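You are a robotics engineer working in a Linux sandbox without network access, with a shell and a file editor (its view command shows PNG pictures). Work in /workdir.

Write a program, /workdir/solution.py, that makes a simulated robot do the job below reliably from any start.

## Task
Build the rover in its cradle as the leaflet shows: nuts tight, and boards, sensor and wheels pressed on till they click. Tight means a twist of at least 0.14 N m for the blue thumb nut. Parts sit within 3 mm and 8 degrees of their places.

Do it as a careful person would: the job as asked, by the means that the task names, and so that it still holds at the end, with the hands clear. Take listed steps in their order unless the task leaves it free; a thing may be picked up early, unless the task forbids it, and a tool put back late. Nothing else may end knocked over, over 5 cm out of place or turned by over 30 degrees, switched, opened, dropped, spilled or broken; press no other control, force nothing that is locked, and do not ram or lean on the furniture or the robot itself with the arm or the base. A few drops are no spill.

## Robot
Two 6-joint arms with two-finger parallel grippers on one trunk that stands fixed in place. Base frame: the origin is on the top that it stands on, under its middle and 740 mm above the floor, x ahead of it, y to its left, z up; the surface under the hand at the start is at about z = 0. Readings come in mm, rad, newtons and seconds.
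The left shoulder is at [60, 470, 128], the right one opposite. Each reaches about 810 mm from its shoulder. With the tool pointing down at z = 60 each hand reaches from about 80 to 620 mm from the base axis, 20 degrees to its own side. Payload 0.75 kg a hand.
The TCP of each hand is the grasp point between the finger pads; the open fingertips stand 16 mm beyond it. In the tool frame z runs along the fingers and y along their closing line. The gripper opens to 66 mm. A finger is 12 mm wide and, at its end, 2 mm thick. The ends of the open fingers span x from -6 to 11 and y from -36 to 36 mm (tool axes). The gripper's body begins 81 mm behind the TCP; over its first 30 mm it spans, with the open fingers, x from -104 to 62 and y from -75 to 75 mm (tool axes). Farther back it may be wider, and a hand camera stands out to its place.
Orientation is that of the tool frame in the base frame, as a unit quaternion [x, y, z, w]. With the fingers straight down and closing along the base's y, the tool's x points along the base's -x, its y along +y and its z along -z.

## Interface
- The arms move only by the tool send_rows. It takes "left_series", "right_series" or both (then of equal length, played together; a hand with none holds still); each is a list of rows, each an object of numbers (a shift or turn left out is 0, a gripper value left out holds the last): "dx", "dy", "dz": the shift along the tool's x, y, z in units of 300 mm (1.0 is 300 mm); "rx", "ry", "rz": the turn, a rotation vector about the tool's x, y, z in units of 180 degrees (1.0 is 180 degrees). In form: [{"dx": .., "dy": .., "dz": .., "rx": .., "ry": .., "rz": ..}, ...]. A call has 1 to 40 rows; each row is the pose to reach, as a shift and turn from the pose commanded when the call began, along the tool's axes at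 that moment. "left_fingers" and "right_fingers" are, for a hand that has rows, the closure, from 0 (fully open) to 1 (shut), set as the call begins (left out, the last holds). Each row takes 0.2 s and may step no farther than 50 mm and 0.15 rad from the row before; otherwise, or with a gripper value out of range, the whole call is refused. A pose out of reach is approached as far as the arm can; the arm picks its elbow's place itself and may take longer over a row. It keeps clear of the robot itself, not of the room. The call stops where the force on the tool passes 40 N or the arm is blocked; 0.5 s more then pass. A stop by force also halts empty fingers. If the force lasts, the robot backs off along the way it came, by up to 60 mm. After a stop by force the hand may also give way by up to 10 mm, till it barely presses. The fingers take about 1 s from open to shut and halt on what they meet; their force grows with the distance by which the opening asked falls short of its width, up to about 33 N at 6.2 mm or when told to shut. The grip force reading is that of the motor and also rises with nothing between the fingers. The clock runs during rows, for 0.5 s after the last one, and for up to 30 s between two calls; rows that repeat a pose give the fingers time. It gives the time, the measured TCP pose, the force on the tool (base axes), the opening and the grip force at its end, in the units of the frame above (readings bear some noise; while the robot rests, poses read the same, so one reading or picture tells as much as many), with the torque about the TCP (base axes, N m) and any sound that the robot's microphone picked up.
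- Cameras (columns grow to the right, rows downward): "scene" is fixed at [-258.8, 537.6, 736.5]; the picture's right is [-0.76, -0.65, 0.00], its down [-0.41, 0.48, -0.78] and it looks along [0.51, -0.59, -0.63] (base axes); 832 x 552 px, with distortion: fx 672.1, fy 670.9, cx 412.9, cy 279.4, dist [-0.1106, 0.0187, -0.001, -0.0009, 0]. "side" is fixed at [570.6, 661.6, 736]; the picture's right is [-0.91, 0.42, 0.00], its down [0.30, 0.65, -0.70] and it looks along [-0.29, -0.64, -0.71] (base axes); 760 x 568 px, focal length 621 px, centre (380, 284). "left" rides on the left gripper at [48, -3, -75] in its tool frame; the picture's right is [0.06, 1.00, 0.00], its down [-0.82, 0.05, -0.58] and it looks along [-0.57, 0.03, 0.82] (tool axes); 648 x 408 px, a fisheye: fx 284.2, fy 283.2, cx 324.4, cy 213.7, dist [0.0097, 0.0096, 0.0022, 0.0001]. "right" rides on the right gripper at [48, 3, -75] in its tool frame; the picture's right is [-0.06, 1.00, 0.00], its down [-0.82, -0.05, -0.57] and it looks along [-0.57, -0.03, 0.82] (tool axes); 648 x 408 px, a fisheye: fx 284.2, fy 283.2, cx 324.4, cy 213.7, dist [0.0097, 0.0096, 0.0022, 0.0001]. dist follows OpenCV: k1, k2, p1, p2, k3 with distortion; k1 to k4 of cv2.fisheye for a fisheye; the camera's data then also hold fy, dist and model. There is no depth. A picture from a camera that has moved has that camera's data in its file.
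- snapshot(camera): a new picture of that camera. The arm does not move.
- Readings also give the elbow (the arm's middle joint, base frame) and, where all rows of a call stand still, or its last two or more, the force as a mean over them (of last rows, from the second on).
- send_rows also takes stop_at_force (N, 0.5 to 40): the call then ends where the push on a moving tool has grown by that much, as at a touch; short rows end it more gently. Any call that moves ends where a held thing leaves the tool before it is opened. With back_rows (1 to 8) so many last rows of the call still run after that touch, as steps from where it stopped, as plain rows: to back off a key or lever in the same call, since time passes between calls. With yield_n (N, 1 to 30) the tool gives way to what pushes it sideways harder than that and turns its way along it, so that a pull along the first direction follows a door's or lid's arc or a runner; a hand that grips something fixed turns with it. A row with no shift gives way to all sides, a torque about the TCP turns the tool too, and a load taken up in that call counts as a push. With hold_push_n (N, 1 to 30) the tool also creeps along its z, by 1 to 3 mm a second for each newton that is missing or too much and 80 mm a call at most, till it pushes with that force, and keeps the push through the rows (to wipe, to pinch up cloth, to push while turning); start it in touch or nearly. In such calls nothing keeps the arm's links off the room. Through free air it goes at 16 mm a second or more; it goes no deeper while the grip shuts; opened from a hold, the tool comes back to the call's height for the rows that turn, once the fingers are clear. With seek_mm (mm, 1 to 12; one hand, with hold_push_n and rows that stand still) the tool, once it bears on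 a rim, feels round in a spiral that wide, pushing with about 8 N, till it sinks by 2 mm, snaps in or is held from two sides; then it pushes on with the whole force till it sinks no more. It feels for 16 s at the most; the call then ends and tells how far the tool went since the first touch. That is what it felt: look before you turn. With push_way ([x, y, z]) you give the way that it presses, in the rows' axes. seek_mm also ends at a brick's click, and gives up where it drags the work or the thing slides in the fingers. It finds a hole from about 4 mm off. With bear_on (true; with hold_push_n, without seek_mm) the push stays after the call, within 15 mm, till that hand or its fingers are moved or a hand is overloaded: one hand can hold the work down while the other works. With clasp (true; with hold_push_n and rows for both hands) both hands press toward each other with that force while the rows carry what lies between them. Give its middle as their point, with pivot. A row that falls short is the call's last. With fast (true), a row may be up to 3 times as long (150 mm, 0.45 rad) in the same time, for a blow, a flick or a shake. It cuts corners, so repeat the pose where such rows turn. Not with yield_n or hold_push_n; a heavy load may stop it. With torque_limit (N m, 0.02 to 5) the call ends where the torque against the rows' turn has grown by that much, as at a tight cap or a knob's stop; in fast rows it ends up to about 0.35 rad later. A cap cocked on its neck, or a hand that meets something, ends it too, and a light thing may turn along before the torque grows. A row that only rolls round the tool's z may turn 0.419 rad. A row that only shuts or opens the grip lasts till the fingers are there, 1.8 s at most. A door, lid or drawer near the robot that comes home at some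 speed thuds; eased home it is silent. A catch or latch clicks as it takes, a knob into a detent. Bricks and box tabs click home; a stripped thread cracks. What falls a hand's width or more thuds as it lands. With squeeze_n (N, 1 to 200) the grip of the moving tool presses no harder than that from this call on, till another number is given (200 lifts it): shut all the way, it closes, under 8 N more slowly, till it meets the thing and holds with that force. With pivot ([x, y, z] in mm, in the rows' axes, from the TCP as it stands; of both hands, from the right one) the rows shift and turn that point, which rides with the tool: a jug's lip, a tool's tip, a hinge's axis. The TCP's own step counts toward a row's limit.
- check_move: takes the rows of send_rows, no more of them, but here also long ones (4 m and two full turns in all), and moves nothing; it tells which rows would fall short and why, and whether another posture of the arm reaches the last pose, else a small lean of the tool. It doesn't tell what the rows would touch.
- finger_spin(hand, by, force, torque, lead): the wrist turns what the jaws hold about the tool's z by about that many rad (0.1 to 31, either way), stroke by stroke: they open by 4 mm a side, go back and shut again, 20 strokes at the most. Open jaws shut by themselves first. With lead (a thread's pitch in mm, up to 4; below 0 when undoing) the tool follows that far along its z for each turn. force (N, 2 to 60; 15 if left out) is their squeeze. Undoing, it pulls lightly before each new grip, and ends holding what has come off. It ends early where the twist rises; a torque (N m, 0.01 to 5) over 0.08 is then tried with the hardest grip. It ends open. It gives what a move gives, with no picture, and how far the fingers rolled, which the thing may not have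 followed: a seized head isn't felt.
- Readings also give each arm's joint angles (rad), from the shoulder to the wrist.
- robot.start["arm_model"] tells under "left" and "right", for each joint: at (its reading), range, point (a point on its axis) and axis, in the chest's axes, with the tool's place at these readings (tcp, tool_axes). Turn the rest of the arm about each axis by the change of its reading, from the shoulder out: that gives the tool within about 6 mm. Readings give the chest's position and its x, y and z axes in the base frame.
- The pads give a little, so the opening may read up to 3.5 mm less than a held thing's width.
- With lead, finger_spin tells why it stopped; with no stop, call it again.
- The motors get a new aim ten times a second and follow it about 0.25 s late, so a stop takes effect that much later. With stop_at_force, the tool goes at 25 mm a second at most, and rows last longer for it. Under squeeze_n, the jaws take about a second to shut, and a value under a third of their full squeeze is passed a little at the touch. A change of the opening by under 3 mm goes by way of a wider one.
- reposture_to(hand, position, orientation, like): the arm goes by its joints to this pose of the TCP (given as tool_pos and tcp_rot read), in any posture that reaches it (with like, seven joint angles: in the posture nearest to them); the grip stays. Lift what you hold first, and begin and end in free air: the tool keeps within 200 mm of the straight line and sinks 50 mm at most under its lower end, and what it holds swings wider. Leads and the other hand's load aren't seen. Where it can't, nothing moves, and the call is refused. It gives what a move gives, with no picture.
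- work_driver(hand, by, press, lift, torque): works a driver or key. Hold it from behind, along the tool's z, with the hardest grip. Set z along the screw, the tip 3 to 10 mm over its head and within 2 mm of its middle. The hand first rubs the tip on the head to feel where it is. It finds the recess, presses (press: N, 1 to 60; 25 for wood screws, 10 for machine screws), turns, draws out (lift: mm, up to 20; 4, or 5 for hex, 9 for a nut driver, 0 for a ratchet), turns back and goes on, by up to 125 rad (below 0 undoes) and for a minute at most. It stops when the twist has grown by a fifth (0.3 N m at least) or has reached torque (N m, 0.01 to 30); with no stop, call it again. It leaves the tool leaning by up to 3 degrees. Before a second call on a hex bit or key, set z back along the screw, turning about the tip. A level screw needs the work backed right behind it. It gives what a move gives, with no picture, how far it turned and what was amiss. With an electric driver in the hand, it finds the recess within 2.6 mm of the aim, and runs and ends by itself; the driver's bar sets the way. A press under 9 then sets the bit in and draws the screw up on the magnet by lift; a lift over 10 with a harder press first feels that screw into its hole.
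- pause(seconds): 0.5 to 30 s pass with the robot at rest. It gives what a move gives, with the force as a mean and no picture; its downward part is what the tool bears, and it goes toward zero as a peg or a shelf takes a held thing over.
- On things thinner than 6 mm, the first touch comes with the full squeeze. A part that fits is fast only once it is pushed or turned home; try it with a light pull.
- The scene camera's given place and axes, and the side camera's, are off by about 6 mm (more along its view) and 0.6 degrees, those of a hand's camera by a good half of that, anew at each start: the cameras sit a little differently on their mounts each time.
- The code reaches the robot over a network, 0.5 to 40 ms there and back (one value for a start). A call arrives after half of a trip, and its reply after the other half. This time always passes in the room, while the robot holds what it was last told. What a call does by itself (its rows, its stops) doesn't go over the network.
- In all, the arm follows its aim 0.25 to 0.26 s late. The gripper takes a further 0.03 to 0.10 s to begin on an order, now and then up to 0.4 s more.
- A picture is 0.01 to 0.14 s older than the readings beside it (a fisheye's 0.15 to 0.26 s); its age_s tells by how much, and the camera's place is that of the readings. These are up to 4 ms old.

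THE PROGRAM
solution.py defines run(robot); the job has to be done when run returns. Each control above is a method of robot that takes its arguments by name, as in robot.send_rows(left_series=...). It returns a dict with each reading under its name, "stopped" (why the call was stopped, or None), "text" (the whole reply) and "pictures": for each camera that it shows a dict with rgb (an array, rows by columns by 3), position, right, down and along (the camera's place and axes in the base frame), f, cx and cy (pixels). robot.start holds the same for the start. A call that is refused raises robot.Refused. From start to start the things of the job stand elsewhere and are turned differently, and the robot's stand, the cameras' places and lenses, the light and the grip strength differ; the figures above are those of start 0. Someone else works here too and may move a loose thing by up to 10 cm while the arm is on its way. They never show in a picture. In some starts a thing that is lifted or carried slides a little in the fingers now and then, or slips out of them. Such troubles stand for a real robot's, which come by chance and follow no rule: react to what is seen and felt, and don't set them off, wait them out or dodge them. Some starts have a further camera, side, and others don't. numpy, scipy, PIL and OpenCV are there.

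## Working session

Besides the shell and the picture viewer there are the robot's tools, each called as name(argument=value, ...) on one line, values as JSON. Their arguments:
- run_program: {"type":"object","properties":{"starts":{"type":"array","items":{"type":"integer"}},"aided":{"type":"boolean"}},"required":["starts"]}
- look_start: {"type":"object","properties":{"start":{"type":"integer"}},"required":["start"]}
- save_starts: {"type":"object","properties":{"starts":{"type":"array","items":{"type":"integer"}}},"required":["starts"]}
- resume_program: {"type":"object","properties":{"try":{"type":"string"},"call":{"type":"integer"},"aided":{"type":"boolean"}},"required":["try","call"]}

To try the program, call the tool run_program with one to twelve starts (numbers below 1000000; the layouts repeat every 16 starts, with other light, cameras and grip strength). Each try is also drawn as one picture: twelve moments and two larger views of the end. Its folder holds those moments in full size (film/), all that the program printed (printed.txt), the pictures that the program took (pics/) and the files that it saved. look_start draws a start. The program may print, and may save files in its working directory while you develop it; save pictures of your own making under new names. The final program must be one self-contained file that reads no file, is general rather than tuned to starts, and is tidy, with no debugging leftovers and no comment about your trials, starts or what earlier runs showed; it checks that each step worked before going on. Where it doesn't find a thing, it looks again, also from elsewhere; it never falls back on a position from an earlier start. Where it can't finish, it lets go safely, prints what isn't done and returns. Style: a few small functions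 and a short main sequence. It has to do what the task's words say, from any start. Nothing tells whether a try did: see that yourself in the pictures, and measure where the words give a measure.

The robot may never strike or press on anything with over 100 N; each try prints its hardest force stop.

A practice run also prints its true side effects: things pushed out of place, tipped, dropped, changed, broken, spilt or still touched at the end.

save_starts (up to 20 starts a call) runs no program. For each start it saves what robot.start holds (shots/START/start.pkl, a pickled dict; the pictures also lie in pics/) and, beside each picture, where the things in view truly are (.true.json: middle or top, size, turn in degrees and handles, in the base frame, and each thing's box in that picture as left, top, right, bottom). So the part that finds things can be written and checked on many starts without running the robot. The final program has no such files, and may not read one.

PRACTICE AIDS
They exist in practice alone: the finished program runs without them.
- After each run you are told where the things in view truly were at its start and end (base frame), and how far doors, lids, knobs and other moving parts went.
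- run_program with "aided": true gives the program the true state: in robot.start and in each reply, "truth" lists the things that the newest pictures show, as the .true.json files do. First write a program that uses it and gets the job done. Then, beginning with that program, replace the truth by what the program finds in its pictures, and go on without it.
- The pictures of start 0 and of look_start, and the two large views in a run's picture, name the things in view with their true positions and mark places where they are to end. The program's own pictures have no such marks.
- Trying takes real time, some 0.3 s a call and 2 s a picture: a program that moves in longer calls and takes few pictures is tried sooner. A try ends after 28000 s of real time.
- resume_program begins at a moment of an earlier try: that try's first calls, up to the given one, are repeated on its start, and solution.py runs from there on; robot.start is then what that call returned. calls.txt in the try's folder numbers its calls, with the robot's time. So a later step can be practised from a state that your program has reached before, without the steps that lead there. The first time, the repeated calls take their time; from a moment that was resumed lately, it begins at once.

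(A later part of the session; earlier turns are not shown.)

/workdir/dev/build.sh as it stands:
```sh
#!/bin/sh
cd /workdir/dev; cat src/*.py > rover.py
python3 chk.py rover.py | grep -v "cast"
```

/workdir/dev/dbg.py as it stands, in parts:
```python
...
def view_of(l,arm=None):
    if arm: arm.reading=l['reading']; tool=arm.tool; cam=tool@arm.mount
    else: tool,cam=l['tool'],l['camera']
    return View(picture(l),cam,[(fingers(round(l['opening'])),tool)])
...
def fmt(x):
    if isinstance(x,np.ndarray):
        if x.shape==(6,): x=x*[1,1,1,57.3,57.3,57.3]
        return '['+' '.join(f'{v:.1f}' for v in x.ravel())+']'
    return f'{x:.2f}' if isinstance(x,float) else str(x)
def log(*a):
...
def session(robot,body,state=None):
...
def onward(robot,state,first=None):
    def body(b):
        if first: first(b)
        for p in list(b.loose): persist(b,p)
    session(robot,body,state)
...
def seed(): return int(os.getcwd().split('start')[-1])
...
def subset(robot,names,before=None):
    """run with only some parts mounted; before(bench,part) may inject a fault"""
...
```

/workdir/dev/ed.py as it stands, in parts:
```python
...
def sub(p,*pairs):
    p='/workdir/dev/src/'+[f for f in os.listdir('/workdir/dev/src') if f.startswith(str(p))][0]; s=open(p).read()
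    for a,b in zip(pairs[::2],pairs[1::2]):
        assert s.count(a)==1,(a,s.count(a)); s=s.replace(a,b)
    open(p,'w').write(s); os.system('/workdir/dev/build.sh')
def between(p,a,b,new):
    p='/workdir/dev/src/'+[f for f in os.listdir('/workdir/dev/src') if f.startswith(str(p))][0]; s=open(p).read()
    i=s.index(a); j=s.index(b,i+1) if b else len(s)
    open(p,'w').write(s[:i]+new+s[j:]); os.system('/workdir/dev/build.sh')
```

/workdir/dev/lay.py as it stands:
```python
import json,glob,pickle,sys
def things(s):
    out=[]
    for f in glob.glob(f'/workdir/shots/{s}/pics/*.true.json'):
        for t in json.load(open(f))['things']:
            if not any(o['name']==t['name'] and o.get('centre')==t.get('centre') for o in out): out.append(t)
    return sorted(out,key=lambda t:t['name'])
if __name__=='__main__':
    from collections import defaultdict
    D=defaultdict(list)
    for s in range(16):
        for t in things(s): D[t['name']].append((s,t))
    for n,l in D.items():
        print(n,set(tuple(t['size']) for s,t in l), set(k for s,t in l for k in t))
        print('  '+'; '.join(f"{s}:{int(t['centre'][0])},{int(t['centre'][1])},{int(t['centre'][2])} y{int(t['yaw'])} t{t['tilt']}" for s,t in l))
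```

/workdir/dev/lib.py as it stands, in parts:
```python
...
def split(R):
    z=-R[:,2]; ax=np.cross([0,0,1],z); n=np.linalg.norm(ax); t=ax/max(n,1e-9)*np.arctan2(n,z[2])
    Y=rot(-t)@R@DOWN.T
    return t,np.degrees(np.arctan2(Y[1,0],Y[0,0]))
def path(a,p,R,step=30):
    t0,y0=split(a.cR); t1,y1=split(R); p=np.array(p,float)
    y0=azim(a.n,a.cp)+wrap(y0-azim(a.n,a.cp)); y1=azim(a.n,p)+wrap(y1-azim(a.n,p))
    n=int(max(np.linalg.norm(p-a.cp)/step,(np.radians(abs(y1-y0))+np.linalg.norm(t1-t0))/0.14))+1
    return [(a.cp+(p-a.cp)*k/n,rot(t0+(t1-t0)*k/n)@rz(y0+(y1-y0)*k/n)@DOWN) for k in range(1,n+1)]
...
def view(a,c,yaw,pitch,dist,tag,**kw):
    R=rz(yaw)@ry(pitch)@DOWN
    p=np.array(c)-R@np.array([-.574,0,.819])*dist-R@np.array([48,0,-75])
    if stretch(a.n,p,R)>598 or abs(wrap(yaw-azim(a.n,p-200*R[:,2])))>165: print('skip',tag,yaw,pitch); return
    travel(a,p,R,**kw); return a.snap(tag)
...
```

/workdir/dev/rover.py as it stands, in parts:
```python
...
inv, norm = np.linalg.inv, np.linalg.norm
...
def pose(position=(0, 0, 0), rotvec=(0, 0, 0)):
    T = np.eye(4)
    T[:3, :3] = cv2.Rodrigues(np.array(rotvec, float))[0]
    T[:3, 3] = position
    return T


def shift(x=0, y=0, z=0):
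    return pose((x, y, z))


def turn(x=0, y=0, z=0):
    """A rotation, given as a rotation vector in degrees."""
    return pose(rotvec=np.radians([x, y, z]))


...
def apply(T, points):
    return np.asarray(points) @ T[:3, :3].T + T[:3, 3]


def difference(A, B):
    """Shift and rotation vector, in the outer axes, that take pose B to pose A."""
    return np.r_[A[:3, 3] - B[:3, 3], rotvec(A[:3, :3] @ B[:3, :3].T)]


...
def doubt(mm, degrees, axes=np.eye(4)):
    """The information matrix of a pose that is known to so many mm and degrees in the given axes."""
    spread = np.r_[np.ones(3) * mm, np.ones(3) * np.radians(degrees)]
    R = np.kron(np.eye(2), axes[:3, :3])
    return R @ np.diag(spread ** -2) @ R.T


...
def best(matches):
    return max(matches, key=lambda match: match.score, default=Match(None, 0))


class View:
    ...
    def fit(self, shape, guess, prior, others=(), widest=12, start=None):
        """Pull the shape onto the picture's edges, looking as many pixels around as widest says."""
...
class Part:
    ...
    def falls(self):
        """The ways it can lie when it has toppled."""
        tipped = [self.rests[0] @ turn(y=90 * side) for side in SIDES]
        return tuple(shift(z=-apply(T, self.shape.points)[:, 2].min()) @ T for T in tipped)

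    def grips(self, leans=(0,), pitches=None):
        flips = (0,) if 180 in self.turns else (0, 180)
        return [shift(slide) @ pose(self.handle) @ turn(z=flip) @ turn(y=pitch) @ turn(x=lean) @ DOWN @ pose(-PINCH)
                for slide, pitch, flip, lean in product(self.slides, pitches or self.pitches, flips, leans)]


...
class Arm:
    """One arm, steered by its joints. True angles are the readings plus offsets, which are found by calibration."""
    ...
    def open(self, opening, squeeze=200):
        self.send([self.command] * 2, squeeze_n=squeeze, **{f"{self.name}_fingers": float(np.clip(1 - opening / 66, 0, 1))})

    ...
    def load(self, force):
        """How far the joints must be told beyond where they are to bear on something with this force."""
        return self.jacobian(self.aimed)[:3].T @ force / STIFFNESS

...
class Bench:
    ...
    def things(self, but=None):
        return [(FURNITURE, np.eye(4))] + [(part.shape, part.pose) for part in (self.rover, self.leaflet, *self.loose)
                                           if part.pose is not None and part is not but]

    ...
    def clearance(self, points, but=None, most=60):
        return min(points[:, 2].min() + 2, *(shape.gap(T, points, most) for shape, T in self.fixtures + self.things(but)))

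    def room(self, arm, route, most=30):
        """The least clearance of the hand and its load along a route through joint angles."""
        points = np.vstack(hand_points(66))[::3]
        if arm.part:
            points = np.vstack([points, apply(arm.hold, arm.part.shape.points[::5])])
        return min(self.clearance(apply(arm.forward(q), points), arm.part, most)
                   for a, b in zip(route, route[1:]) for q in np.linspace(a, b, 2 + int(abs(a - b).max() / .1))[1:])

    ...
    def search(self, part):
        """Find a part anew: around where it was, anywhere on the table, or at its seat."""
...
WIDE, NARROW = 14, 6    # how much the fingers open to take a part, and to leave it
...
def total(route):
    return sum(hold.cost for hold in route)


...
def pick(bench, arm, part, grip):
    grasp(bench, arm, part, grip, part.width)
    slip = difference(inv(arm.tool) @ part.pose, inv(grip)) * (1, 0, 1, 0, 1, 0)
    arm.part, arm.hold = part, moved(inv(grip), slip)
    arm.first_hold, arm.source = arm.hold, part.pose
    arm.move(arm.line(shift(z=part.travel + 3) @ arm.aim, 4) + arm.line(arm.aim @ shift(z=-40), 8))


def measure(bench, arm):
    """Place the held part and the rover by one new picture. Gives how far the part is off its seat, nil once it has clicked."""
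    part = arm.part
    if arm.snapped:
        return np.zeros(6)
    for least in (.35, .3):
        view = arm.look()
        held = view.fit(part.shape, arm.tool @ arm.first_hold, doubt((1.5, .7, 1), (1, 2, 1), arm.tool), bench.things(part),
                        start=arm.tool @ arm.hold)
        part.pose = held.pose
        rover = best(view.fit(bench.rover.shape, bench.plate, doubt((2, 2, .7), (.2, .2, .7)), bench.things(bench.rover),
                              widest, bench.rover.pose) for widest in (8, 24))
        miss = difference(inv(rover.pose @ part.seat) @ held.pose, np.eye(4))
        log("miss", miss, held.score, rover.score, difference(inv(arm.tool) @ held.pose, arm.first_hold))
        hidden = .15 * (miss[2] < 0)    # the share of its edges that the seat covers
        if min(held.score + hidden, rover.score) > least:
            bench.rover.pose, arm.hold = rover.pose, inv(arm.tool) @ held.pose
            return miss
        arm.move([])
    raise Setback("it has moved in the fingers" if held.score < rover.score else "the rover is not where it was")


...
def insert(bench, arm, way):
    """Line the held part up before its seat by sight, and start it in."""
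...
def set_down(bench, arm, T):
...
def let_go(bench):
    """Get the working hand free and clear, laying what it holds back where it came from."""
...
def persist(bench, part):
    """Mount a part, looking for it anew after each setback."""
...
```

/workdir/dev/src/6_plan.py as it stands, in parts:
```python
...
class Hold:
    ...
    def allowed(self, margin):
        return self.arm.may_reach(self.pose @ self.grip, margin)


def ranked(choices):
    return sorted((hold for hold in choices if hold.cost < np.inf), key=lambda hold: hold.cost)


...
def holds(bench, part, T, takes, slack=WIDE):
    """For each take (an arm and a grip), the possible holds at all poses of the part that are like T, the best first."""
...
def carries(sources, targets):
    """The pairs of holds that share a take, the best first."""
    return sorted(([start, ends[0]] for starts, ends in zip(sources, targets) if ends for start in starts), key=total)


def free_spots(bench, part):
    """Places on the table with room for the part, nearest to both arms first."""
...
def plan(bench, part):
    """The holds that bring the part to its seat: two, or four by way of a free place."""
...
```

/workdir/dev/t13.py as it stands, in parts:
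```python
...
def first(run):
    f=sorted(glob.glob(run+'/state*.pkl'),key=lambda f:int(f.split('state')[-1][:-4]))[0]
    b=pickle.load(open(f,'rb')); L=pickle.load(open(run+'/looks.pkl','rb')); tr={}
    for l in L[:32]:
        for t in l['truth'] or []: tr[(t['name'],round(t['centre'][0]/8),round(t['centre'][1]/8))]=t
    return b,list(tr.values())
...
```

```bash
cd /workdir/dev; cp -r src src_072; python3 - <<'E'
from ed import *
between(6,'def relays(','def plan(','''def options(bench, part, T, grips):
    """The holds with any of the grips on the part at T, the best first."""
    return ranked(chain(*holds(bench, part, T, product(bench.arms, grips))))


def relays(bench, part, grips, rests, onward, margin):
    """Routes that lay the part on a free place, in one of the ways given, and go onward from there."""
    sources = list(islice((hold for hold in options(bench, part, part.pose, grips) if hold.allowed(margin)), 4))
    spots, routes = free_spots(bench, part), []
    for spot, rest in product(spots[:4] + spots[4::8], rests):
        stop = shift(*spot) @ rest
        there = carries([[hold] for hold in sources], holds(bench, part, stop, [(hold.arm, hold.grip) for hold in sources]))
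        if there:
            routes += [there[0] + route for route in onward(stop)[:1]]
    return routes


def detours(bench, part, onward, margin):
    """Relays, for which a grip may lean aside. A slanting one rights a toppled part, after moving it to where there is room."""
    upright = [turn(z=yaw) @ part.rests[0] for yaw in range(0, 360 // len(part.turns), 45)]
    if abs(part.pose[2, 2] - part.rests[0][2, 2]) < .5:
        return relays(bench, part, part.grips(range(-30, 31, 10)), upright, onward, margin)
    lying = [turn(z=yaw) @ shift(*-part.pose[:2, 3]) @ part.pose for yaw in range(0, 360, 45)]
    slanting, plumb = (part.grips(pitches=[part.pitches[0] + more for more in pair]) for pair in ((-50, 40), (-90, 90)))
    return (relays(bench, part, slanting, upright, onward, margin) or
            relays(bench, part, plumb, lying, lambda T: [[hold] for hold in options(bench, part, T, slanting)], margin))


''')
E
sed -n '/^def plan/,$p' src/6_plan.py; cat ed.py
```

```text
ARGS 1076 ('relays', False)
UNUSED detours
def plan(bench, part):
    """The holds that bring the part to its seat: two, or four by way of a free place."""
    for arm in bench.arms:
        arm.open(part.width + WIDE)
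    takes = list(product(bench.arms, part.grips()))
    targets = holds(bench, part, bench.plate @ part.seat, takes, NARROW)
    direct = carries(holds(bench, part, part.pose, takes), targets)
    for margin in (4, 0):
        routes = list(islice((route for route in direct if route[0].allowed(margin)), 1))
        if not routes or total(routes[0]) > 45:
            routes += relays(bench, part, takes, targets, margin)
        if routes:
            return min(routes, key=total)
    raise Setback("no arm can bring it to its place")


import os
def sub(p,*pairs):
    p='/workdir/dev/src/'+[f for f in os.listdir('/workdir/dev/src') if f.startswith(str(p))][0]; s=open(p).read()
    for a,b in zip(pairs[::2],pairs[1::2]):
        assert s.count(a)==1,(a,s.count(a)); s=s.replace(a,b)
    open(p,'w').write(s); os.system('/workdir/dev/build.sh')
def between(p,a,b,new):
    p='/workdir/dev/src/'+[f for f in os.listdir('/workdir/dev/src') if f.startswith(str(p))][0]; s=open(p).read()
    i=s.index(a); j=s.index(b,i+1) if b else len(s)
    open(p,'w').write(s[:i]+new+s[j:]); os.system('/workdir/dev/build.sh')
```

```bash
cd /workdir/dev; python3 - <<'E'
from ed import *
sub(6,'''    direct = carries(holds(bench, part, part.pose, takes), targets)
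    for margin in (4, 0):
        routes = list(islice((route for route in direct if route[0].allowed(margin)), 1))
        if not routes or total(routes[0]) > 45:
            routes += relays(bench, part, takes, targets, margin)
''','''
    def direct(T):
        return carries(holds(bench, part, T, takes), targets)

    for margin in (4, 0):
        routes = list(islice((route for route in direct(part.pose) if route[0].allowed(margin)), 1))
        if not routes or total(routes[0]) > 45:
            routes += detours(bench, part, direct, margin)
''','two, or four by way of a free place','two, or more by way of a free place')
sub(7,'''def measure(bench, arm):''','''def in_hand(bench, arm, view):
    """The held part in a picture: about as it was gripped, or farther down if it has slid."""
    shape, others, T = arm.part.shape, bench.things(arm.part), arm.tool @ arm.hold
    held = view.fit(shape, arm.tool @ arm.first_hold, doubt((1.5, .7, 1), (1, 2, 1), arm.tool), others, start=T)
    if held.score < .4:
        slid = best(view.fit(shape, shift(z=-drop) @ T, doubt((3, .7, 3), (1, 6, 1), arm.tool), others) for drop in range(0, 13, 3))
        if slid.score > .55:
            held, arm.first_hold = slid, inv(arm.tool) @ slid.pose
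    return held


def measure(bench, arm):''','''        held = view.fit(part.shape, arm.tool @ arm.first_hold, doubt((1.5, .7, 1), (1, 2, 1), arm.tool), bench.things(part),
                        start=arm.tool @ arm.hold)
''','''        held = in_hand(bench, arm, view)
''')
E
cat > t16.py <<'E'
from dbg import *
import re
rover.log=lambda *a:None
for f in sorted(glob.glob('/workdir/runs/07[12]_start*/log.txt')+glob.glob('/workdir/runs/057_start58/log.txt')):
    run=f.split('/')[-2]; L=None; name=''
    for line in open(f):
        m=re.match(r'\d+/\d+ (.*?) (left|right) \d',line)
        if m: name=m[1]
        m=re.match(r'\d+/(\d+) miss \[(.*?)\] ([\d.]+) ([\d.]+)',line)
        if m and float(m[3])<.45:
            L=L or load(run); l=L[int(m[1])]; v=view_of(l); (sh,T,s),(rs,RT,_)=l['fits'][0],l['fits'][-1]
            ms=[v.fit(sh,shift(z=-d)@T,doubt((3,.7,3),(1,6,1),l['tool']),[(rs,RT)]) for d in range(0,13,3)]
            b=best(ms); print(run,m[1],name,m[2].split()[2],m[3],[round(float(x.score),2) for x in ms],fmt(difference(inv(l['tool'])@b.pose,inv(l['tool'])@T)))
E
python3 t16.py; awk 'length>130' rover.py
```

```text
057_start58 222 sensor 24.2 0.11 [0.18, 0.18, 0.22, 0.72, 0.72] [-2.3 0.2 11.1 0.9 -11.1 0.4]
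057_start58 223 sensor 23.7 0.12 [0.16, 0.17, 0.38, 0.72, 0.72] [-2.0 0.1 10.9 0.9 -10.6 0.5]
071_start100 98 rear sleeve -0.7 0.38 [0.41, 0.41, 0.12, 0.16, 0.17] [-0.6 -0.0 0.8 0.1 -0.1 -0.0]
071_start101 98 rear sleeve -1.1 0.35 [0.38, 0.41, 0.28, 0.31, 0.35] [0.3 0.0 0.8 0.3 2.4 -0.1]
071_start101 99 rear sleeve -1.1 0.37 [0.41, 0.44, 0.26, 0.3, 0.35] [0.2 -0.0 0.7 0.2 2.3 -0.1]
071_start108 89 rear sleeve -0.6 0.44 [0.33, 0.36, 0.26, 0.21, 0.23] [-0.6 0.1 1.4 0.1 1.8 -0.0]
071_start108 90 rear sleeve -0.6 0.43 [0.45, 0.3, 0.16, 0.22, 0.23] [0.1 -0.0 -0.3 0.1 0.1 -0.0]
071_start94 95 rear sleeve -1.2 0.34 [0.34, 0.34, 0.36, 0.1, 0.13] [-1.8 0.2 2.9 0.4 0.9 -0.1]
071_start94 96 rear sleeve -1.2 0.29 [0.33, 0.29, 0.39, 0.11, 0.08] [-1.6 0.2 2.8 0.4 1.2 -0.1]
071_start95 88 rear sleeve 50.4 0.43 [0.43, 0.44, 0.34, 0.25, 0.25] [-0.1 -0.0 0.7 0.2 0.9 -0.1]
071_start95 89 rear sleeve 38.6 0.43 [0.43, 0.45, 0.47, 0.25, 0.22] [-0.5 -0.1 1.6 0.3 1.3 -0.2]
071_start95 90 rear sleeve 38.6 0.43 [0.43, 0.48, 0.37, 0.27, 0.3] [-0.2 -0.0 0.8 0.2 0.8 -0.1]
071_start96 76 front sleeve -1.1 0.41 [0.45, 0.39, 0.43, 0.22, 0.23] [-0.4 -0.0 0.4 0.4 -0.6 -0.1]
071_start97 87 rear sleeve 41.8 0.43 [0.43, 0.44, 0.21, 0.21, 0.25] [-0.2 -0.0 0.6 0.1 0.9 -0.0]
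071_start97 93 rear sleeve -0.8 0.37 [0.36, 0.34, 0.22, 0.25, 0.29] [-0.0 0.0 0.1 0.1 0.1 -0.0]
071_start99 70 front sleeve -1.1 0.44 [0.45, 0.46, 0.48, 0.29, 0.31] [-1.5 0.0 3.2 0.2 1.9 -0.0]
072_start103 89 rear sleeve -0.2 0.26 [0.43, 0.24, 0.26, 0.28, 0.35] [0.2 -0.0 -0.6 0.1 -0.0 -0.0]
072_start103 90 rear sleeve -0.1 0.42 [0.42, 0.28, 0.23, 0.29, 0.38] [0.4 0.0 -1.0 0.1 0.4 -0.0]
072_start108 95 rear sleeve 9.5 0.42 [0.45, 0.47, 0.52, 0.55, 0.33] [-1.5 0.1 5.1 0.4 3.5 -0.1]
072_start108 96 rear sleeve 0.0 0.42 [0.42, 0.32, 0.29, 0.23, 0.32] [0.0 -0.0 -0.1 0.1 0.1 -0.0]
072_start108 97 rear sleeve -1.0 0.30 [0.47, 0.3, 0.25, 0.27, 0.33] [0.0 -0.1 -0.2 0.0 -0.0 0.0]
072_start110 83 rear sleeve -1.3 0.33 [0.37, 0.35, 0.35, 0.17, 0.14] [-0.4 0.0 0.6 0.2 0.2 -0.0]
072_start110 183 sensor 23.9 0.10 [0.14, 0.14, 0.72, 0.74, 0.75] [0.3 -0.2 9.5 -0.3 -6.2 0.1]
072_start110 184 sensor 23.7 0.12 [0.14, 0.15, 0.71, 0.73, 0.73] [0.2 -0.1 9.6 -0.4 -6.2 0.1]
072_start122 84 front sleeve -1.0 0.34 [0.4, 0.44, 0.44, 0.15, 0.17] [-1.3 0.0 1.9 0.0 0.0 0.0]
072_start122 204 controller 21.5 0.37 [0.82, 0.82, 0.83, 0.83, 0.83] [-0.5 0.2 4.4 -0.2 4.8 0.0]
072_start122 205 controller 11.5 0.36 [0.73, 0.73, 0.74, 0.74, 0.75] [-0.5 0.3 4.6 -0.8 4.0 0.0]
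072_start122 206 controller 7.2 0.32 [0.68, 0.68, 0.68, 0.68, 0.69] [-0.5 0.3 4.6 -0.7 3.8 0.0]
072_start122 207 controller 7.1 0.32 [0.7, 0.7, 0.7, 0.7, 0.7] [-0.5 0.3 4.7 -0.6 3.9 0.1]
        slid = best(view.fit(shape, shift(z=-drop) @ T, doubt((3, .7, 3), (1, 6, 1), arm.tool), others) for drop in range(0, 13, 3))
        log(part.name, source.arm.name, source.cost, target.cost, len(further), source.pose[:3, 3], rotvec(source.grip @ DOWN) * 57.3)
```

```bash
cd /workdir/dev; cat > t17.py <<'E'
from dbg import *
rover.log=lambda *a:None
Arm.open=lambda *a,**k:None; Arm.may_reach=lambda s,T,m: norm(T[:2,3]-s.shoulder[:2])>165
b=pickle.load(open('/workdir/runs/072_start110/state906.pkl','rb')); p=[p for p in b.loose if p.name=='sensor'][0]
def go():
    out=[]
    for _ in range(4):
        t=time.time()
        try: r=plan(b,p)
        except Setback as e: out.append('NONE'); break
        out.append(([(h.arm.name[0],round(h.cost),h.pose[:2,3].round().tolist()) for h in r[:2]],round(time.time()-t)))
        if len(r)==2: break
        p.pose=r[1].pose
    return out
print(go())
rng=np.random.default_rng(0); n=0
while n<10:
    T=shift(rng.uniform(120,500),rng.uniform(-300,300))@turn(z=rng.uniform(0,360))@p.falls[rng.integers(2)]
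    if b.clearance(apply(shift(z=8)@T,p.shape.points),p)<4: continue
    n+=1; p.pose=T; print(fmt(T[:3,3]),go(),flush=True)
E
timeout 570 python3 t17.py
```

```text
[([('r', 40, [472.0, -38.0]), ('r', 6, [180.0, -220.0])], 1), ([('r', 17, [180.0, -220.0]), ('r', 23, [100.0, -140.0])], 5), ([('r', 5, [100.0, -140.0]), ('r', 10, [266.0, -10.0])], 0)]
[362.0 -138.1 9.2] [([('r', 25, [362.0, -138.0]), ('r', 18, [100.0, -140.0])], 3), ([('r', 5, [100.0, -140.0]), ('r', 10, [266.0, -10.0])], 0)]
[429.0 247.7 9.2] [([('l', 26, [429.0, 248.0]), ('l', 18, [220.0, 260.0])], 4), ([('l', 5, [220.0, 260.0]), ('l', 10, [266.0, -10.0])], 0)]
[121.0 214.4 9.0] [([('l', 32, [121.0, 214.0]), ('l', 18, [220.0, 260.0])], 4), ([('l', 5, [220.0, 260.0]), ('l', 10, [266.0, -10.0])], 0)]
[167.2 102.4 9.2] [([('l', 22, [167.0, 102.0]), ('l', 23, [100.0, 180.0])], 3), ([('l', 5, [100.0, 180.0]), ('l', 10, [266.0, -10.0])], 0)]
[265.8 298.3 9.0] [([('l', 38, [266.0, 298.0]), ('l', 18, [220.0, 260.0])], 3), ([('l', 5, [220.0, 260.0]), ('l', 10, [266.0, -10.0])], 0)]
[171.3 132.9 9.2] [([('l', 28, [171.0, 133.0]), ('l', 18, [220.0, 260.0])], 3), ([('l', 5, [220.0, 260.0]), ('l', 10, [266.0, -10.0])], 0)]
[206.3 73.9 9.0] [([('l', 9, [206.0, 74.0]), ('l', 8, [220.0, 260.0])], 2), ([('l', 32, [220.0, 260.0]), ('l', 18, [220.0, 260.0])], 4), ([('l', 5, [220.0, 260.0]), ('l', 10, [266.0, -10.0])], 0)]
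[142.3 -98.3 9.0] [([('r', 9, [142.0, -98.0]), ('r', 8, [100.0, -140.0])], 2), ([('r', 32, [100.0, -140.0]), ('r', 19, [180.0, -220.0])], 3), ([('r', 5, [180.0, -220.0]), ('r', 10, [266.0, -10.0])], 0)]
[291.1 177.8 9.0] [([('l', 32, [291.0, 178.0]), ('l', 18, [220.0, 260.0])], 4), ([('l', 5, [220.0, 260.0]), ('l', 10, [266.0, -10.0])], 0)]
[273.7 -180.9 9.2] [([('r', 31, [274.0, -181.0]), ('r', 18, [100.0, -140.0])], 2), ([('r', 5, [100.0, -140.0]), ('r', 10, [266.0, -10.0])], 0)]
```

```bash
cd /workdir/dev; sed -i 's/float(m\[3\])<.45/.45<=float(m[3])<.72/; s/b=best(ms); print(/b=best(ms); N.append(name); b.score>s+.12 and print(/; s/^import re/import re,collections; N=[]/' t16.py; echo 'print(collections.Counter(N))' >> t16.py; time python3 t16.py
```

```text
057_start58 43 right motor -1.3 0.59 [0.75, 0.74, 0.75, 0.75, 0.75] [-0.6 -0.2 0.7 -0.1 -1.1 -0.5]
057_start58 55 left motor 0.4 0.56 [0.67, 0.68, 0.67, 0.67, 0.67] [-1.1 0.0 1.5 0.3 -2.2 0.3]
071_start100 54 left motor 7.8 0.59 [0.72, 0.72, 0.79, 0.72, 0.72] [-0.1 -0.1 0.1 0.2 -0.5 0.0]
071_start108 34 right motor 11.4 0.58 [0.77, 0.79, 0.77, 0.76, 0.77] [-0.8 0.3 1.1 -1.4 -1.5 -0.0]
071_start94 34 right motor 11.0 0.63 [0.76, 0.75, 0.77, 0.77, 0.77] [-1.5 0.4 1.9 -1.7 -2.7 -0.0]
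071_start94 36 right motor 6.8 0.61 [0.78, 0.77, 0.78, 0.78, 0.78] [-1.6 0.4 2.1 -1.4 -3.0 -0.0]
071_start94 37 right motor 4.8 0.70 [0.79, 0.82, 0.84, 0.83, 0.85] [-0.5 0.5 0.6 -1.6 -0.9 -0.1]
071_start98 85 front sleeve 10.6 0.71 [0.79, 0.83, 0.83, 0.76, 0.59] [-0.9 -0.0 3.0 -0.4 3.6 0.0]
071_start99 84 rear sleeve -0.0 0.51 [0.5, 0.52, 0.64, 0.67, 0.34] [-3.7 -0.3 6.4 -0.3 2.3 0.0]
072_start102 215 shield 20.8 0.50 [0.83, 0.83, 0.83, 0.83, 0.83] [1.2 -0.1 1.1 0.1 3.3 -0.0]
072_start105 39 right motor 9.3 0.58 [0.74, 0.74, 0.74, 0.74, 0.74] [-1.9 -0.2 2.6 -0.1 -3.6 -0.5]
072_start105 46 right motor 7.3 0.56 [0.71, 0.71, 0.7, 0.7, 0.71] [-1.7 -0.1 2.3 -0.4 -3.2 -0.3]
072_start105 49 right motor -1.0 0.58 [0.73, 0.74, 0.73, 0.76, 0.75] [-1.0 0.0 1.3 -0.2 -1.9 -0.3]
072_start108 36 right motor 9.3 0.68 [0.81, 0.81, 0.8, 0.8, 0.8] [-0.0 0.6 0.1 -1.2 -0.2 0.5]
072_start108 39 right motor 8.0 0.69 [0.82, 0.78, 0.78, 0.78, 0.78] [-0.1 0.5 0.2 -1.3 -0.4 0.3]
072_start108 40 right motor 10.2 0.71 [0.83, 0.83, 0.85, 0.85, 0.85] [-0.6 0.4 0.9 -1.5 -1.2 0.0]
072_start108 42 right motor 7.6 0.67 [0.8, 0.81, 0.8, 0.8, 0.79] [-0.0 0.4 0.1 -0.9 -0.1 0.2]
072_start108 43 right motor 10.9 0.71 [0.86, 0.84, 0.85, 0.85, 0.85] [-0.2 0.4 0.2 -1.3 -0.3 -0.0]
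072_start109 73 front sleeve 42.2 0.63 [0.73, 0.77, 0.78, 0.55, 0.56] [-1.0 -0.2 2.9 -0.1 1.9 0.0]
072_start109 81 front sleeve 17.7 0.67 [0.68, 0.67, 0.68, 0.82, 0.55] [-1.4 -0.3 4.1 -0.4 3.8 0.0]
072_start109 82 front sleeve 8.9 0.64 [0.65, 0.72, 0.78, 0.74, 0.61] [-1.4 -0.3 4.0 -0.7 3.7 0.0]
072_start114 69 front sleeve -1.4 0.64 [0.73, 0.79, 0.7, 0.55, 0.3] [-0.9 -0.3 1.1 0.6 -0.5 0.0]
072_start122 48 right motor 0.6 0.59 [0.68, 0.7, 0.71, 0.72, 0.73] [-2.0 -0.1 2.7 -0.5 -3.8 -0.8]
072_start122 55 left motor 10.5 0.69 [0.83, 0.83, 0.83, 0.83, 0.83] [-1.7 -0.3 2.3 0.6 -3.3 -0.3]
072_start122 56 left motor 8.7 0.65 [0.78, 0.78, 0.78, 0.78, 0.78] [-1.8 -0.3 2.4 0.8 -3.5 -0.3]
072_start122 57 left motor 5.2 0.61 [0.72, 0.74, 0.73, 0.72, 0.72] [-1.8 -0.3 2.5 0.8 -3.5 -0.3]
072_start122 82 front sleeve 9.8 0.54 [0.58, 0.65, 0.66, 0.64, 0.46] [-1.1 -0.1 3.2 0.3 3.9 -0.0]
072_start123 74 front sleeve 9.2 0.68 [0.75, 0.8, 0.81, 0.79, 0.65] [-1.2 0.1 3.7 0.4 3.9 -0.1]
072_start123 76 front sleeve -1.1 0.52 [0.53, 0.6, 0.66, 0.45, 0.41] [-2.6 0.2 4.5 0.3 1.1 -0.0]
Counter({'rear sleeve': 131, 'left motor': 123, 'right motor': 121, 'front sleeve': 82, 'sensor': 76, 'controller': 64, 'front nut': 7, 'battery': 6, 'rear nut': 4, 'deck': 4, 'shield': 1})
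real	1m13.506s
user	1m12.200s
sys	0m0.824s
```

```bash
cd /workdir/dev; python3 - <<'E'
from ed import *
between(7,'    if held.score < .4:','    return held','''    if held.score < .55:
        loose = doubt((3, .7, 3), (1, 6, 1), arm.tool)
        slid = best(view.fit(shape, shift(z=-drop) @ T, loose, others) for drop in range(0, 13, 3))
        if slid.score > max(held.score + .25, .55):
            held, arm.first_hold = slid, inv(arm.tool) @ slid.pose
''')
E
cd ..; cat > solution.py <<'E'
import sys; sys.path.insert(0,'/workdir/dev')
from dbg import *
def run(robot):
    def body(b):
        p=b.loose[0]; old=rover.fetch; calls=[]
        def fetch(b,part):
            calls.append(1)
            return b.busy if len(calls)==1 else old(b,part)
        rover.fetch=fetch
        persist(b,p); log('SAVE','done')
    session(robot,body,('072_start110',893))
E
```

```text
(no output)
```

resume_program(try="072_start110", call=893, aided=true)

```text
start 110: the program ran to its end; ended at 1515 s after 15 calls; force stops 0; side effects: none; picture: runs/073_start110/film.png
truly, at the start (base frame, mm): gear motor middle [282.0, 181.0, 11.0], turned 169.0 degrees; spacer sleeve middle [474.0, 92.0, 11.0], turned -45.0 degrees; gear motor middle [265.0, -167.0, 11.0], turned -26.0 degrees; spacer sleeve middle [454.0, -148.0, 11.0], turned 49.0 degrees; battery pack middle [390.0, 132.0, 9.0], turned -101.0 degrees; rover deck middle [285.0, 306.0, 7.0], turned 18.0 degrees; rover wheel middle [390.0, 185.0, 27.0], turned 0.0 degrees; blue thumb nut middle [322.0, -257.0, 7.0], turned 114.0 degrees; rover wheel middle [390.0, -205.0, 27.0], turned 0.0 degrees; blue thumb nut middle [157.0, -28.0, 7.0], turned 164.0 degrees; rover controller board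 middle [296.0, -379.0, 5.0], turned 141.0 degrees; motor shield middle [149.0, -301.0, 10.0], turned -23.0 degrees; distance sensor middle [477.0, -95.0, 14.0], turned 46.0 degrees; rover chassis middle [339.0, -10.0, 45.0], turned -90.0 degrees; rover leaflet middle [647.0, -15.0, 133.0], turned -95.0 degrees
truly, at the end (base frame, mm): gear motor middle [377.0, 39.0, 45.0], turned 175.0 degrees; spacer sleeve middle [407.0, -10.0, 45.0], turned -50.0 degrees; gear motor middle [377.0, -60.0, 45.0], turned 4.0 degrees; spacer sleeve middle [292.0, -10.0, 45.0], turned -53.0 degrees; battery pack middle [350.0, -11.0, 43.0], turned 90.0 degrees; rover deck middle [349.0, -11.0, 63.0], turned -90.0 degrees; rover wheel middle [390.0, 185.0, 27.0], turned 0.0 degrees; blue thumb nut middle [292.0, -10.0, 68.0], turned -171.0 degrees; rover wheel middle [390.0, -205.0, 27.0], turned 0.0 degrees; blue thumb nut middle [408.0, -11.0, 68.0], turned 94.0 degrees; rover controller board middle [296.0, -379.0, 5.0], turned 141.0 degrees; motor shield middle [149.0, -301.0, 10.0], turned -23.0 degrees; distance sensor middle [266.0, -10.0, 48.0], turned -91.0 degrees; rover chassis middle [338.0, -10.0, 45.0], turned -90.0 degrees; rover leaflet middle [647.0, -15.0, 133.0], turned -95.0 degrees
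```

```bash
cd /workdir; grep -v truth runs/073_start110/log.txt | cut -c1-200; cat > solution.py <<'E'
import sys; sys.path.insert(0,'/workdir/dev')
from dbg import *
def run(robot):
    def body(b):
        p=b.loose[0]; let_go(b); b.search(p)
        persist(b,p); log('SAVE','done')
    session(robot,body,('072_start110',896))
E
```

```text
893/-1 SAVE t=0
895/0 miss [-1.4 0.1 14.0 0.8 -5.6 0.7] 0.72 0.72 [0.0 0.0 0.0 0.0 0.0 0.0]
897/1 miss [-2.1 1.0 10.5 0.3 1.0 0.7] 0.89 0.74 [0.4 0.1 0.1 -0.3 1.1 -0.1]
899/2 miss [-0.9 0.4 6.7 0.1 0.1 0.1] 0.83 0.73 [0.4 0.0 0.2 -0.4 1.2 -0.3]
901/3 miss [-0.2 0.1 7.9 -0.2 -0.9 -0.1] 0.70 0.70 [0.2 0.1 -0.2 -0.3 0.0 -0.1]
902/3 dipped
903/4 miss [0.0 -0.2 0.9 -1.2 -1.3 -0.5] 0.64 0.70 [0.2 0.0 -0.4 0.2 -0.3 0.2]
  ! 906 send_rows {'heard': 'snap'}
908/4 SAVE done t=1515
real 29 cpu 5
```

resume_program(try="072_start110", call=896, aided=true)

```text
start 110: the program ran to its end; ended at 1565 s after 33 calls; force stops 0; side effects: none; picture: runs/074_start110/film.png
truly, at the start (base frame, mm): gear motor middle [282.0, 181.0, 11.0], turned 169.0 degrees; spacer sleeve middle [474.0, 92.0, 11.0], turned -45.0 degrees; gear motor middle [265.0, -167.0, 11.0], turned -26.0 degrees; spacer sleeve middle [454.0, -148.0, 11.0], turned 49.0 degrees; battery pack middle [390.0, 132.0, 9.0], turned -101.0 degrees; rover deck middle [285.0, 306.0, 7.0], turned 18.0 degrees; rover wheel middle [390.0, 185.0, 27.0], turned 0.0 degrees; blue thumb nut middle [322.0, -257.0, 7.0], turned 114.0 degrees; rover wheel middle [390.0, -205.0, 27.0], turned 0.0 degrees; blue thumb nut middle [157.0, -28.0, 7.0], turned 164.0 degrees; rover controller board middle [296.0, -379.0, 5.0], turned 141.0 degrees; motor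 shield middle [149.0, -301.0, 10.0], turned -23.0 degrees; distance sensor middle [477.0, -95.0, 14.0], turned 46.0 degrees; rover chassis middle [339.0, -10.0, 45.0], turned -90.0 degrees; rover leaflet middle [647.0, -15.0, 133.0], turned -95.0 degrees
truly, at the end (base frame, mm): gear motor middle [377.0, 39.0, 45.0], turned 176.0 degrees; gear motor middle [377.0, -60.0, 45.0], turned 4.0 degrees; spacer sleeve middle [292.0, -10.0, 45.0], turned -53.0 degrees; battery pack middle [350.0, -11.0, 43.0], turned 90.0 degrees; rover deck middle [349.0, -11.0, 63.0], turned -90.0 degrees; rover wheel middle [390.0, 185.0, 27.0], turned 0.0 degrees; blue thumb nut middle [292.0, -10.0, 68.0], turned -171.0 degrees; rover wheel middle [390.0, -205.0, 27.0], turned 0.0 degrees; blue thumb nut middle [408.0, -11.0, 68.0], turned 94.0 degrees; rover controller board middle [296.0, -379.0, 5.0], turned 141.0 degrees; motor shield middle [149.0, -301.0, 10.0], turned -23.0 degrees; distance sensor middle [266.0, -10.0, 48.0], turned -91.0 degrees; rover chassis middle [338.0, -10.0, 45.0], turned -91.0 degrees; rover leaflet middle [647.0, -15.0, 133.0], turned -95.0 degrees
```

```bash
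cd /workdir; grep -v truth runs/074_start110/log.txt | cut -c1-200
```

```text
908/1 around 0.78 [476.6 -96.6 8.1] [477.8 -95.6 -0.8] [478.2 -97.3 -1.2 -0.7 0.2 134.5]
911/1 sensor right 7.50 11.26 0 [478.2 -97.3 -1.2] [0.0 -0.0 0.0]
915/3 pick [0.0 1.1 2.3 0.1 0.1 0.0] [0.1 0.4 0.7 0.1 -0.1 0.0]
917/3 closed [0.2 -0.6 0.3 0.0 -0.4 -0.1] 44.40 19.70
918/3 SAVE t=1544
920/4 miss [-1.4 -1.2 22.4 0.3 -2.0 0.5] 0.89 0.75 [-0.0 -0.5 2.0 0.2 -2.2 0.1]
922/5 miss [0.6 0.6 10.5 -0.2 -0.5 -0.1] 0.73 0.73 [-0.2 -0.6 2.0 0.3 -2.7 0.2]
923/5 dipped
924/6 miss [-0.2 -0.1 2.3 -0.9 0.2 -0.2] 0.88 0.69 [0.2 -0.5 1.7 0.4 -2.3 0.2]
  ! 927 send_rows {'heard': 'snap'}
929/6 SAVE done t=1565
real 59 cpu 8
```

```bash
cd /workdir; ls runs | tail -3; cat solution.py; diff -r dev/src_072 dev/src; cat dev/final.py
```

```text
072_start123
073_start110
074_start110
import sys; sys.path.insert(0,'/workdir/dev')
from dbg import *
def run(robot):
    def body(b):
        p=b.loose[0]; let_go(b); b.search(p)
        persist(b,p); log('SAVE','done')
    session(robot,body,('072_start110',896))
diff -r dev/src_072/6_plan.py dev/src/6_plan.py
70,79c70,80
< def relays(bench, part, takes, targets, margin):
<     """Routes by way of a free place, to which a grip that leans aside will do. A slanting one rights a toppled part."""
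<     grips = part.grips(range(-30, 31, 10))
<     if abs(part.pose[2, 2] - part.rests[0][2, 2]) > .5:
<         grips = part.grips(pitches=(part.pitches[0] - 50, part.pitches[0] + 40))
<     sources = ranked(chain(*holds(bench, part, part.pose, product(bench.arms, grips))))
<     sources = list(islice((hold for hold in sources if hold.allowed(margin)), 4))
<     spots = free_spots(bench, part)
<     for spot, yaw in product(spots[:4] + spots[4::8], range(0, 360 // len(part.turns), 45)):
<         stop = shift(*spot) @ turn(z=yaw) @ part.rests[0]
---
> def options(bench, part, T, grips):
>     """The holds with any of the grips on the part at T, the best first."""
>     return ranked(chain(*holds(bench, part, T, product(bench.arms, grips))))
> 
> 
> def relays(bench, part, grips, rests, onward, margin):
>     """Routes that lay the part on a free place, in one of the ways given, and go onward from there."""
>     sources = list(islice((hold for hold in options(bench, part, part.pose, grips) if hold.allowed(margin)), 4))
>     spots, routes = free_spots(bench, part), []
>     for spot, rest in product(spots[:4] + spots[4::8], rests):
>         stop = shift(*spot) @ rest
82c83,95
<             yield from (there[0] + onward for onward in carries(holds(bench, part, stop, takes), targets)[:1])
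---
>             routes += [there[0] + route for route in onward(stop)[:1]]
>     return routes
> 
> 
> def detours(bench, part, onward, margin):
>     """Relays, for which a grip may lean aside. A slanting one rights a toppled part, after moving it to where there is room."""
>     upright = [turn(z=yaw) @ part.rests[0] for yaw in range(0, 360 // len(part.turns), 45)]
>     if abs(part.pose[2, 2] - part.rests[0][2, 2]) < .5:
>         return relays(bench, part, part.grips(range(-30, 31, 10)), upright, onward, margin)
>     lying = [turn(z=yaw) @ shift(*-part.pose[:2, 3]) @ part.pose for yaw in range(0, 360, 45)]
>     slanting, plumb = (part.grips(pitches=[part.pitches[0] + more for more in pair]) for pair in ((-50, 40), (-90, 90)))
>     return (relays(bench, part, slanting, upright, onward, margin) or
>             relays(bench, part, plumb, lying, lambda T: [[hold] for hold in options(bench, part, T, slanting)], margin))
86c99
<     """The holds that bring the part to its seat: two, or four by way of a free place."""
---
>     """The holds that bring the part to its seat: two, or more by way of a free place."""
91c104,107
<     direct = carries(holds(bench, part, part.pose, takes), targets)
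---
> 
>     def direct(T):
>         return carries(holds(bench, part, T, takes), targets)
> 
93c109
<         routes = list(islice((route for route in direct if route[0].allowed(margin)), 1))
---
>         routes = list(islice((route for route in direct(part.pose) if route[0].allowed(margin)), 1))
95c111
<             routes += relays(bench, part, takes, targets, margin)
---
>             routes += detours(bench, part, direct, margin)
diff -r dev/src_072/7_skills.py dev/src/7_skills.py
48a49,60
> def in_hand(bench, arm, view):
>     """The held part in a picture: about as it was gripped, or farther down if it has slid."""
>     shape, others, T = arm.part.shape, bench.things(arm.part), arm.tool @ arm.hold
>     held = view.fit(shape, arm.tool @ arm.first_hold, doubt((1.5, .7, 1), (1, 2, 1), arm.tool), others, start=T)
>     if held.score < .55:
>         loose = doubt((3, .7, 3), (1, 6, 1), arm.tool)
>         slid = best(view.fit(shape, shift(z=-drop) @ T, loose, others) for drop in range(0, 13, 3))
>         if slid.score > max(held.score + .25, .55):
>             held, arm.first_hold = slid, inv(arm.tool) @ slid.pose
>     return held
> 
> 
56,57c68
<         held = view.fit(part.shape, arm.tool @ arm.first_hold, doubt((1.5, .7, 1), (1, 2, 1), arm.tool), bench.things(part),
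<                         start=arm.tool @ arm.hold)
---
>         held = in_hand(bench, arm, view)
import re
s=open('/workdir/dev/rover.py').read()
s=''.join(l for l in s.splitlines(True) if not l.strip().startswith('log('))
s=s.replace("held, seen = arm.opening, []","held = arm.opening")
assert 'log(' not in s.replace('np.log(','')
compile(s,'solution.py','exec')
open('/workdir/solution.py','w').write(s); print(len(s.splitlines()),'lines')
```

```bash
cd /workdir; cat > solution.py <<'E'
import sys; sys.path.insert(0,'/workdir/dev')
from dbg import *
def topple(b,p):
    if p.pose is None: b.search(p)
    for a in b.arms: a.open(p.width+WIDE)
    slanting=p.grips(pitches=[-50,40]); fall=p.falls[seed()%2]
    lying=[turn(z=y)@fall for y in range(0,360,45)]
    for k in range(2):
        r=relays(b,p,slanting,lying,lambda T:[[]],4); done=bool(r)
        if not r: r=relays(b,p,p.grips(),[turn(z=y) for y in range(0,360,45)],lambda T:[[h] for h in options(b,p,T,slanting)],4)
        s,t,*_=min(r,key=total); s.arm.open(p.width+WIDE); p.pose=s.pose; pick(b,s.arm,p,s.grip); set_down(b,s.arm,t.pose)
        if done: break
    b.busy.open(66); b.search(p); log('TOPPLED',p.name,p.pose[:3,3],p.pose[:3,2])
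    old=rover.relays
    def once(*a):
        rover.relays=old; return []
    rover.relays=once
def run(robot): subset(robot,('sensor','front sleeve'),topple)
E
```

```text
(no output)
```

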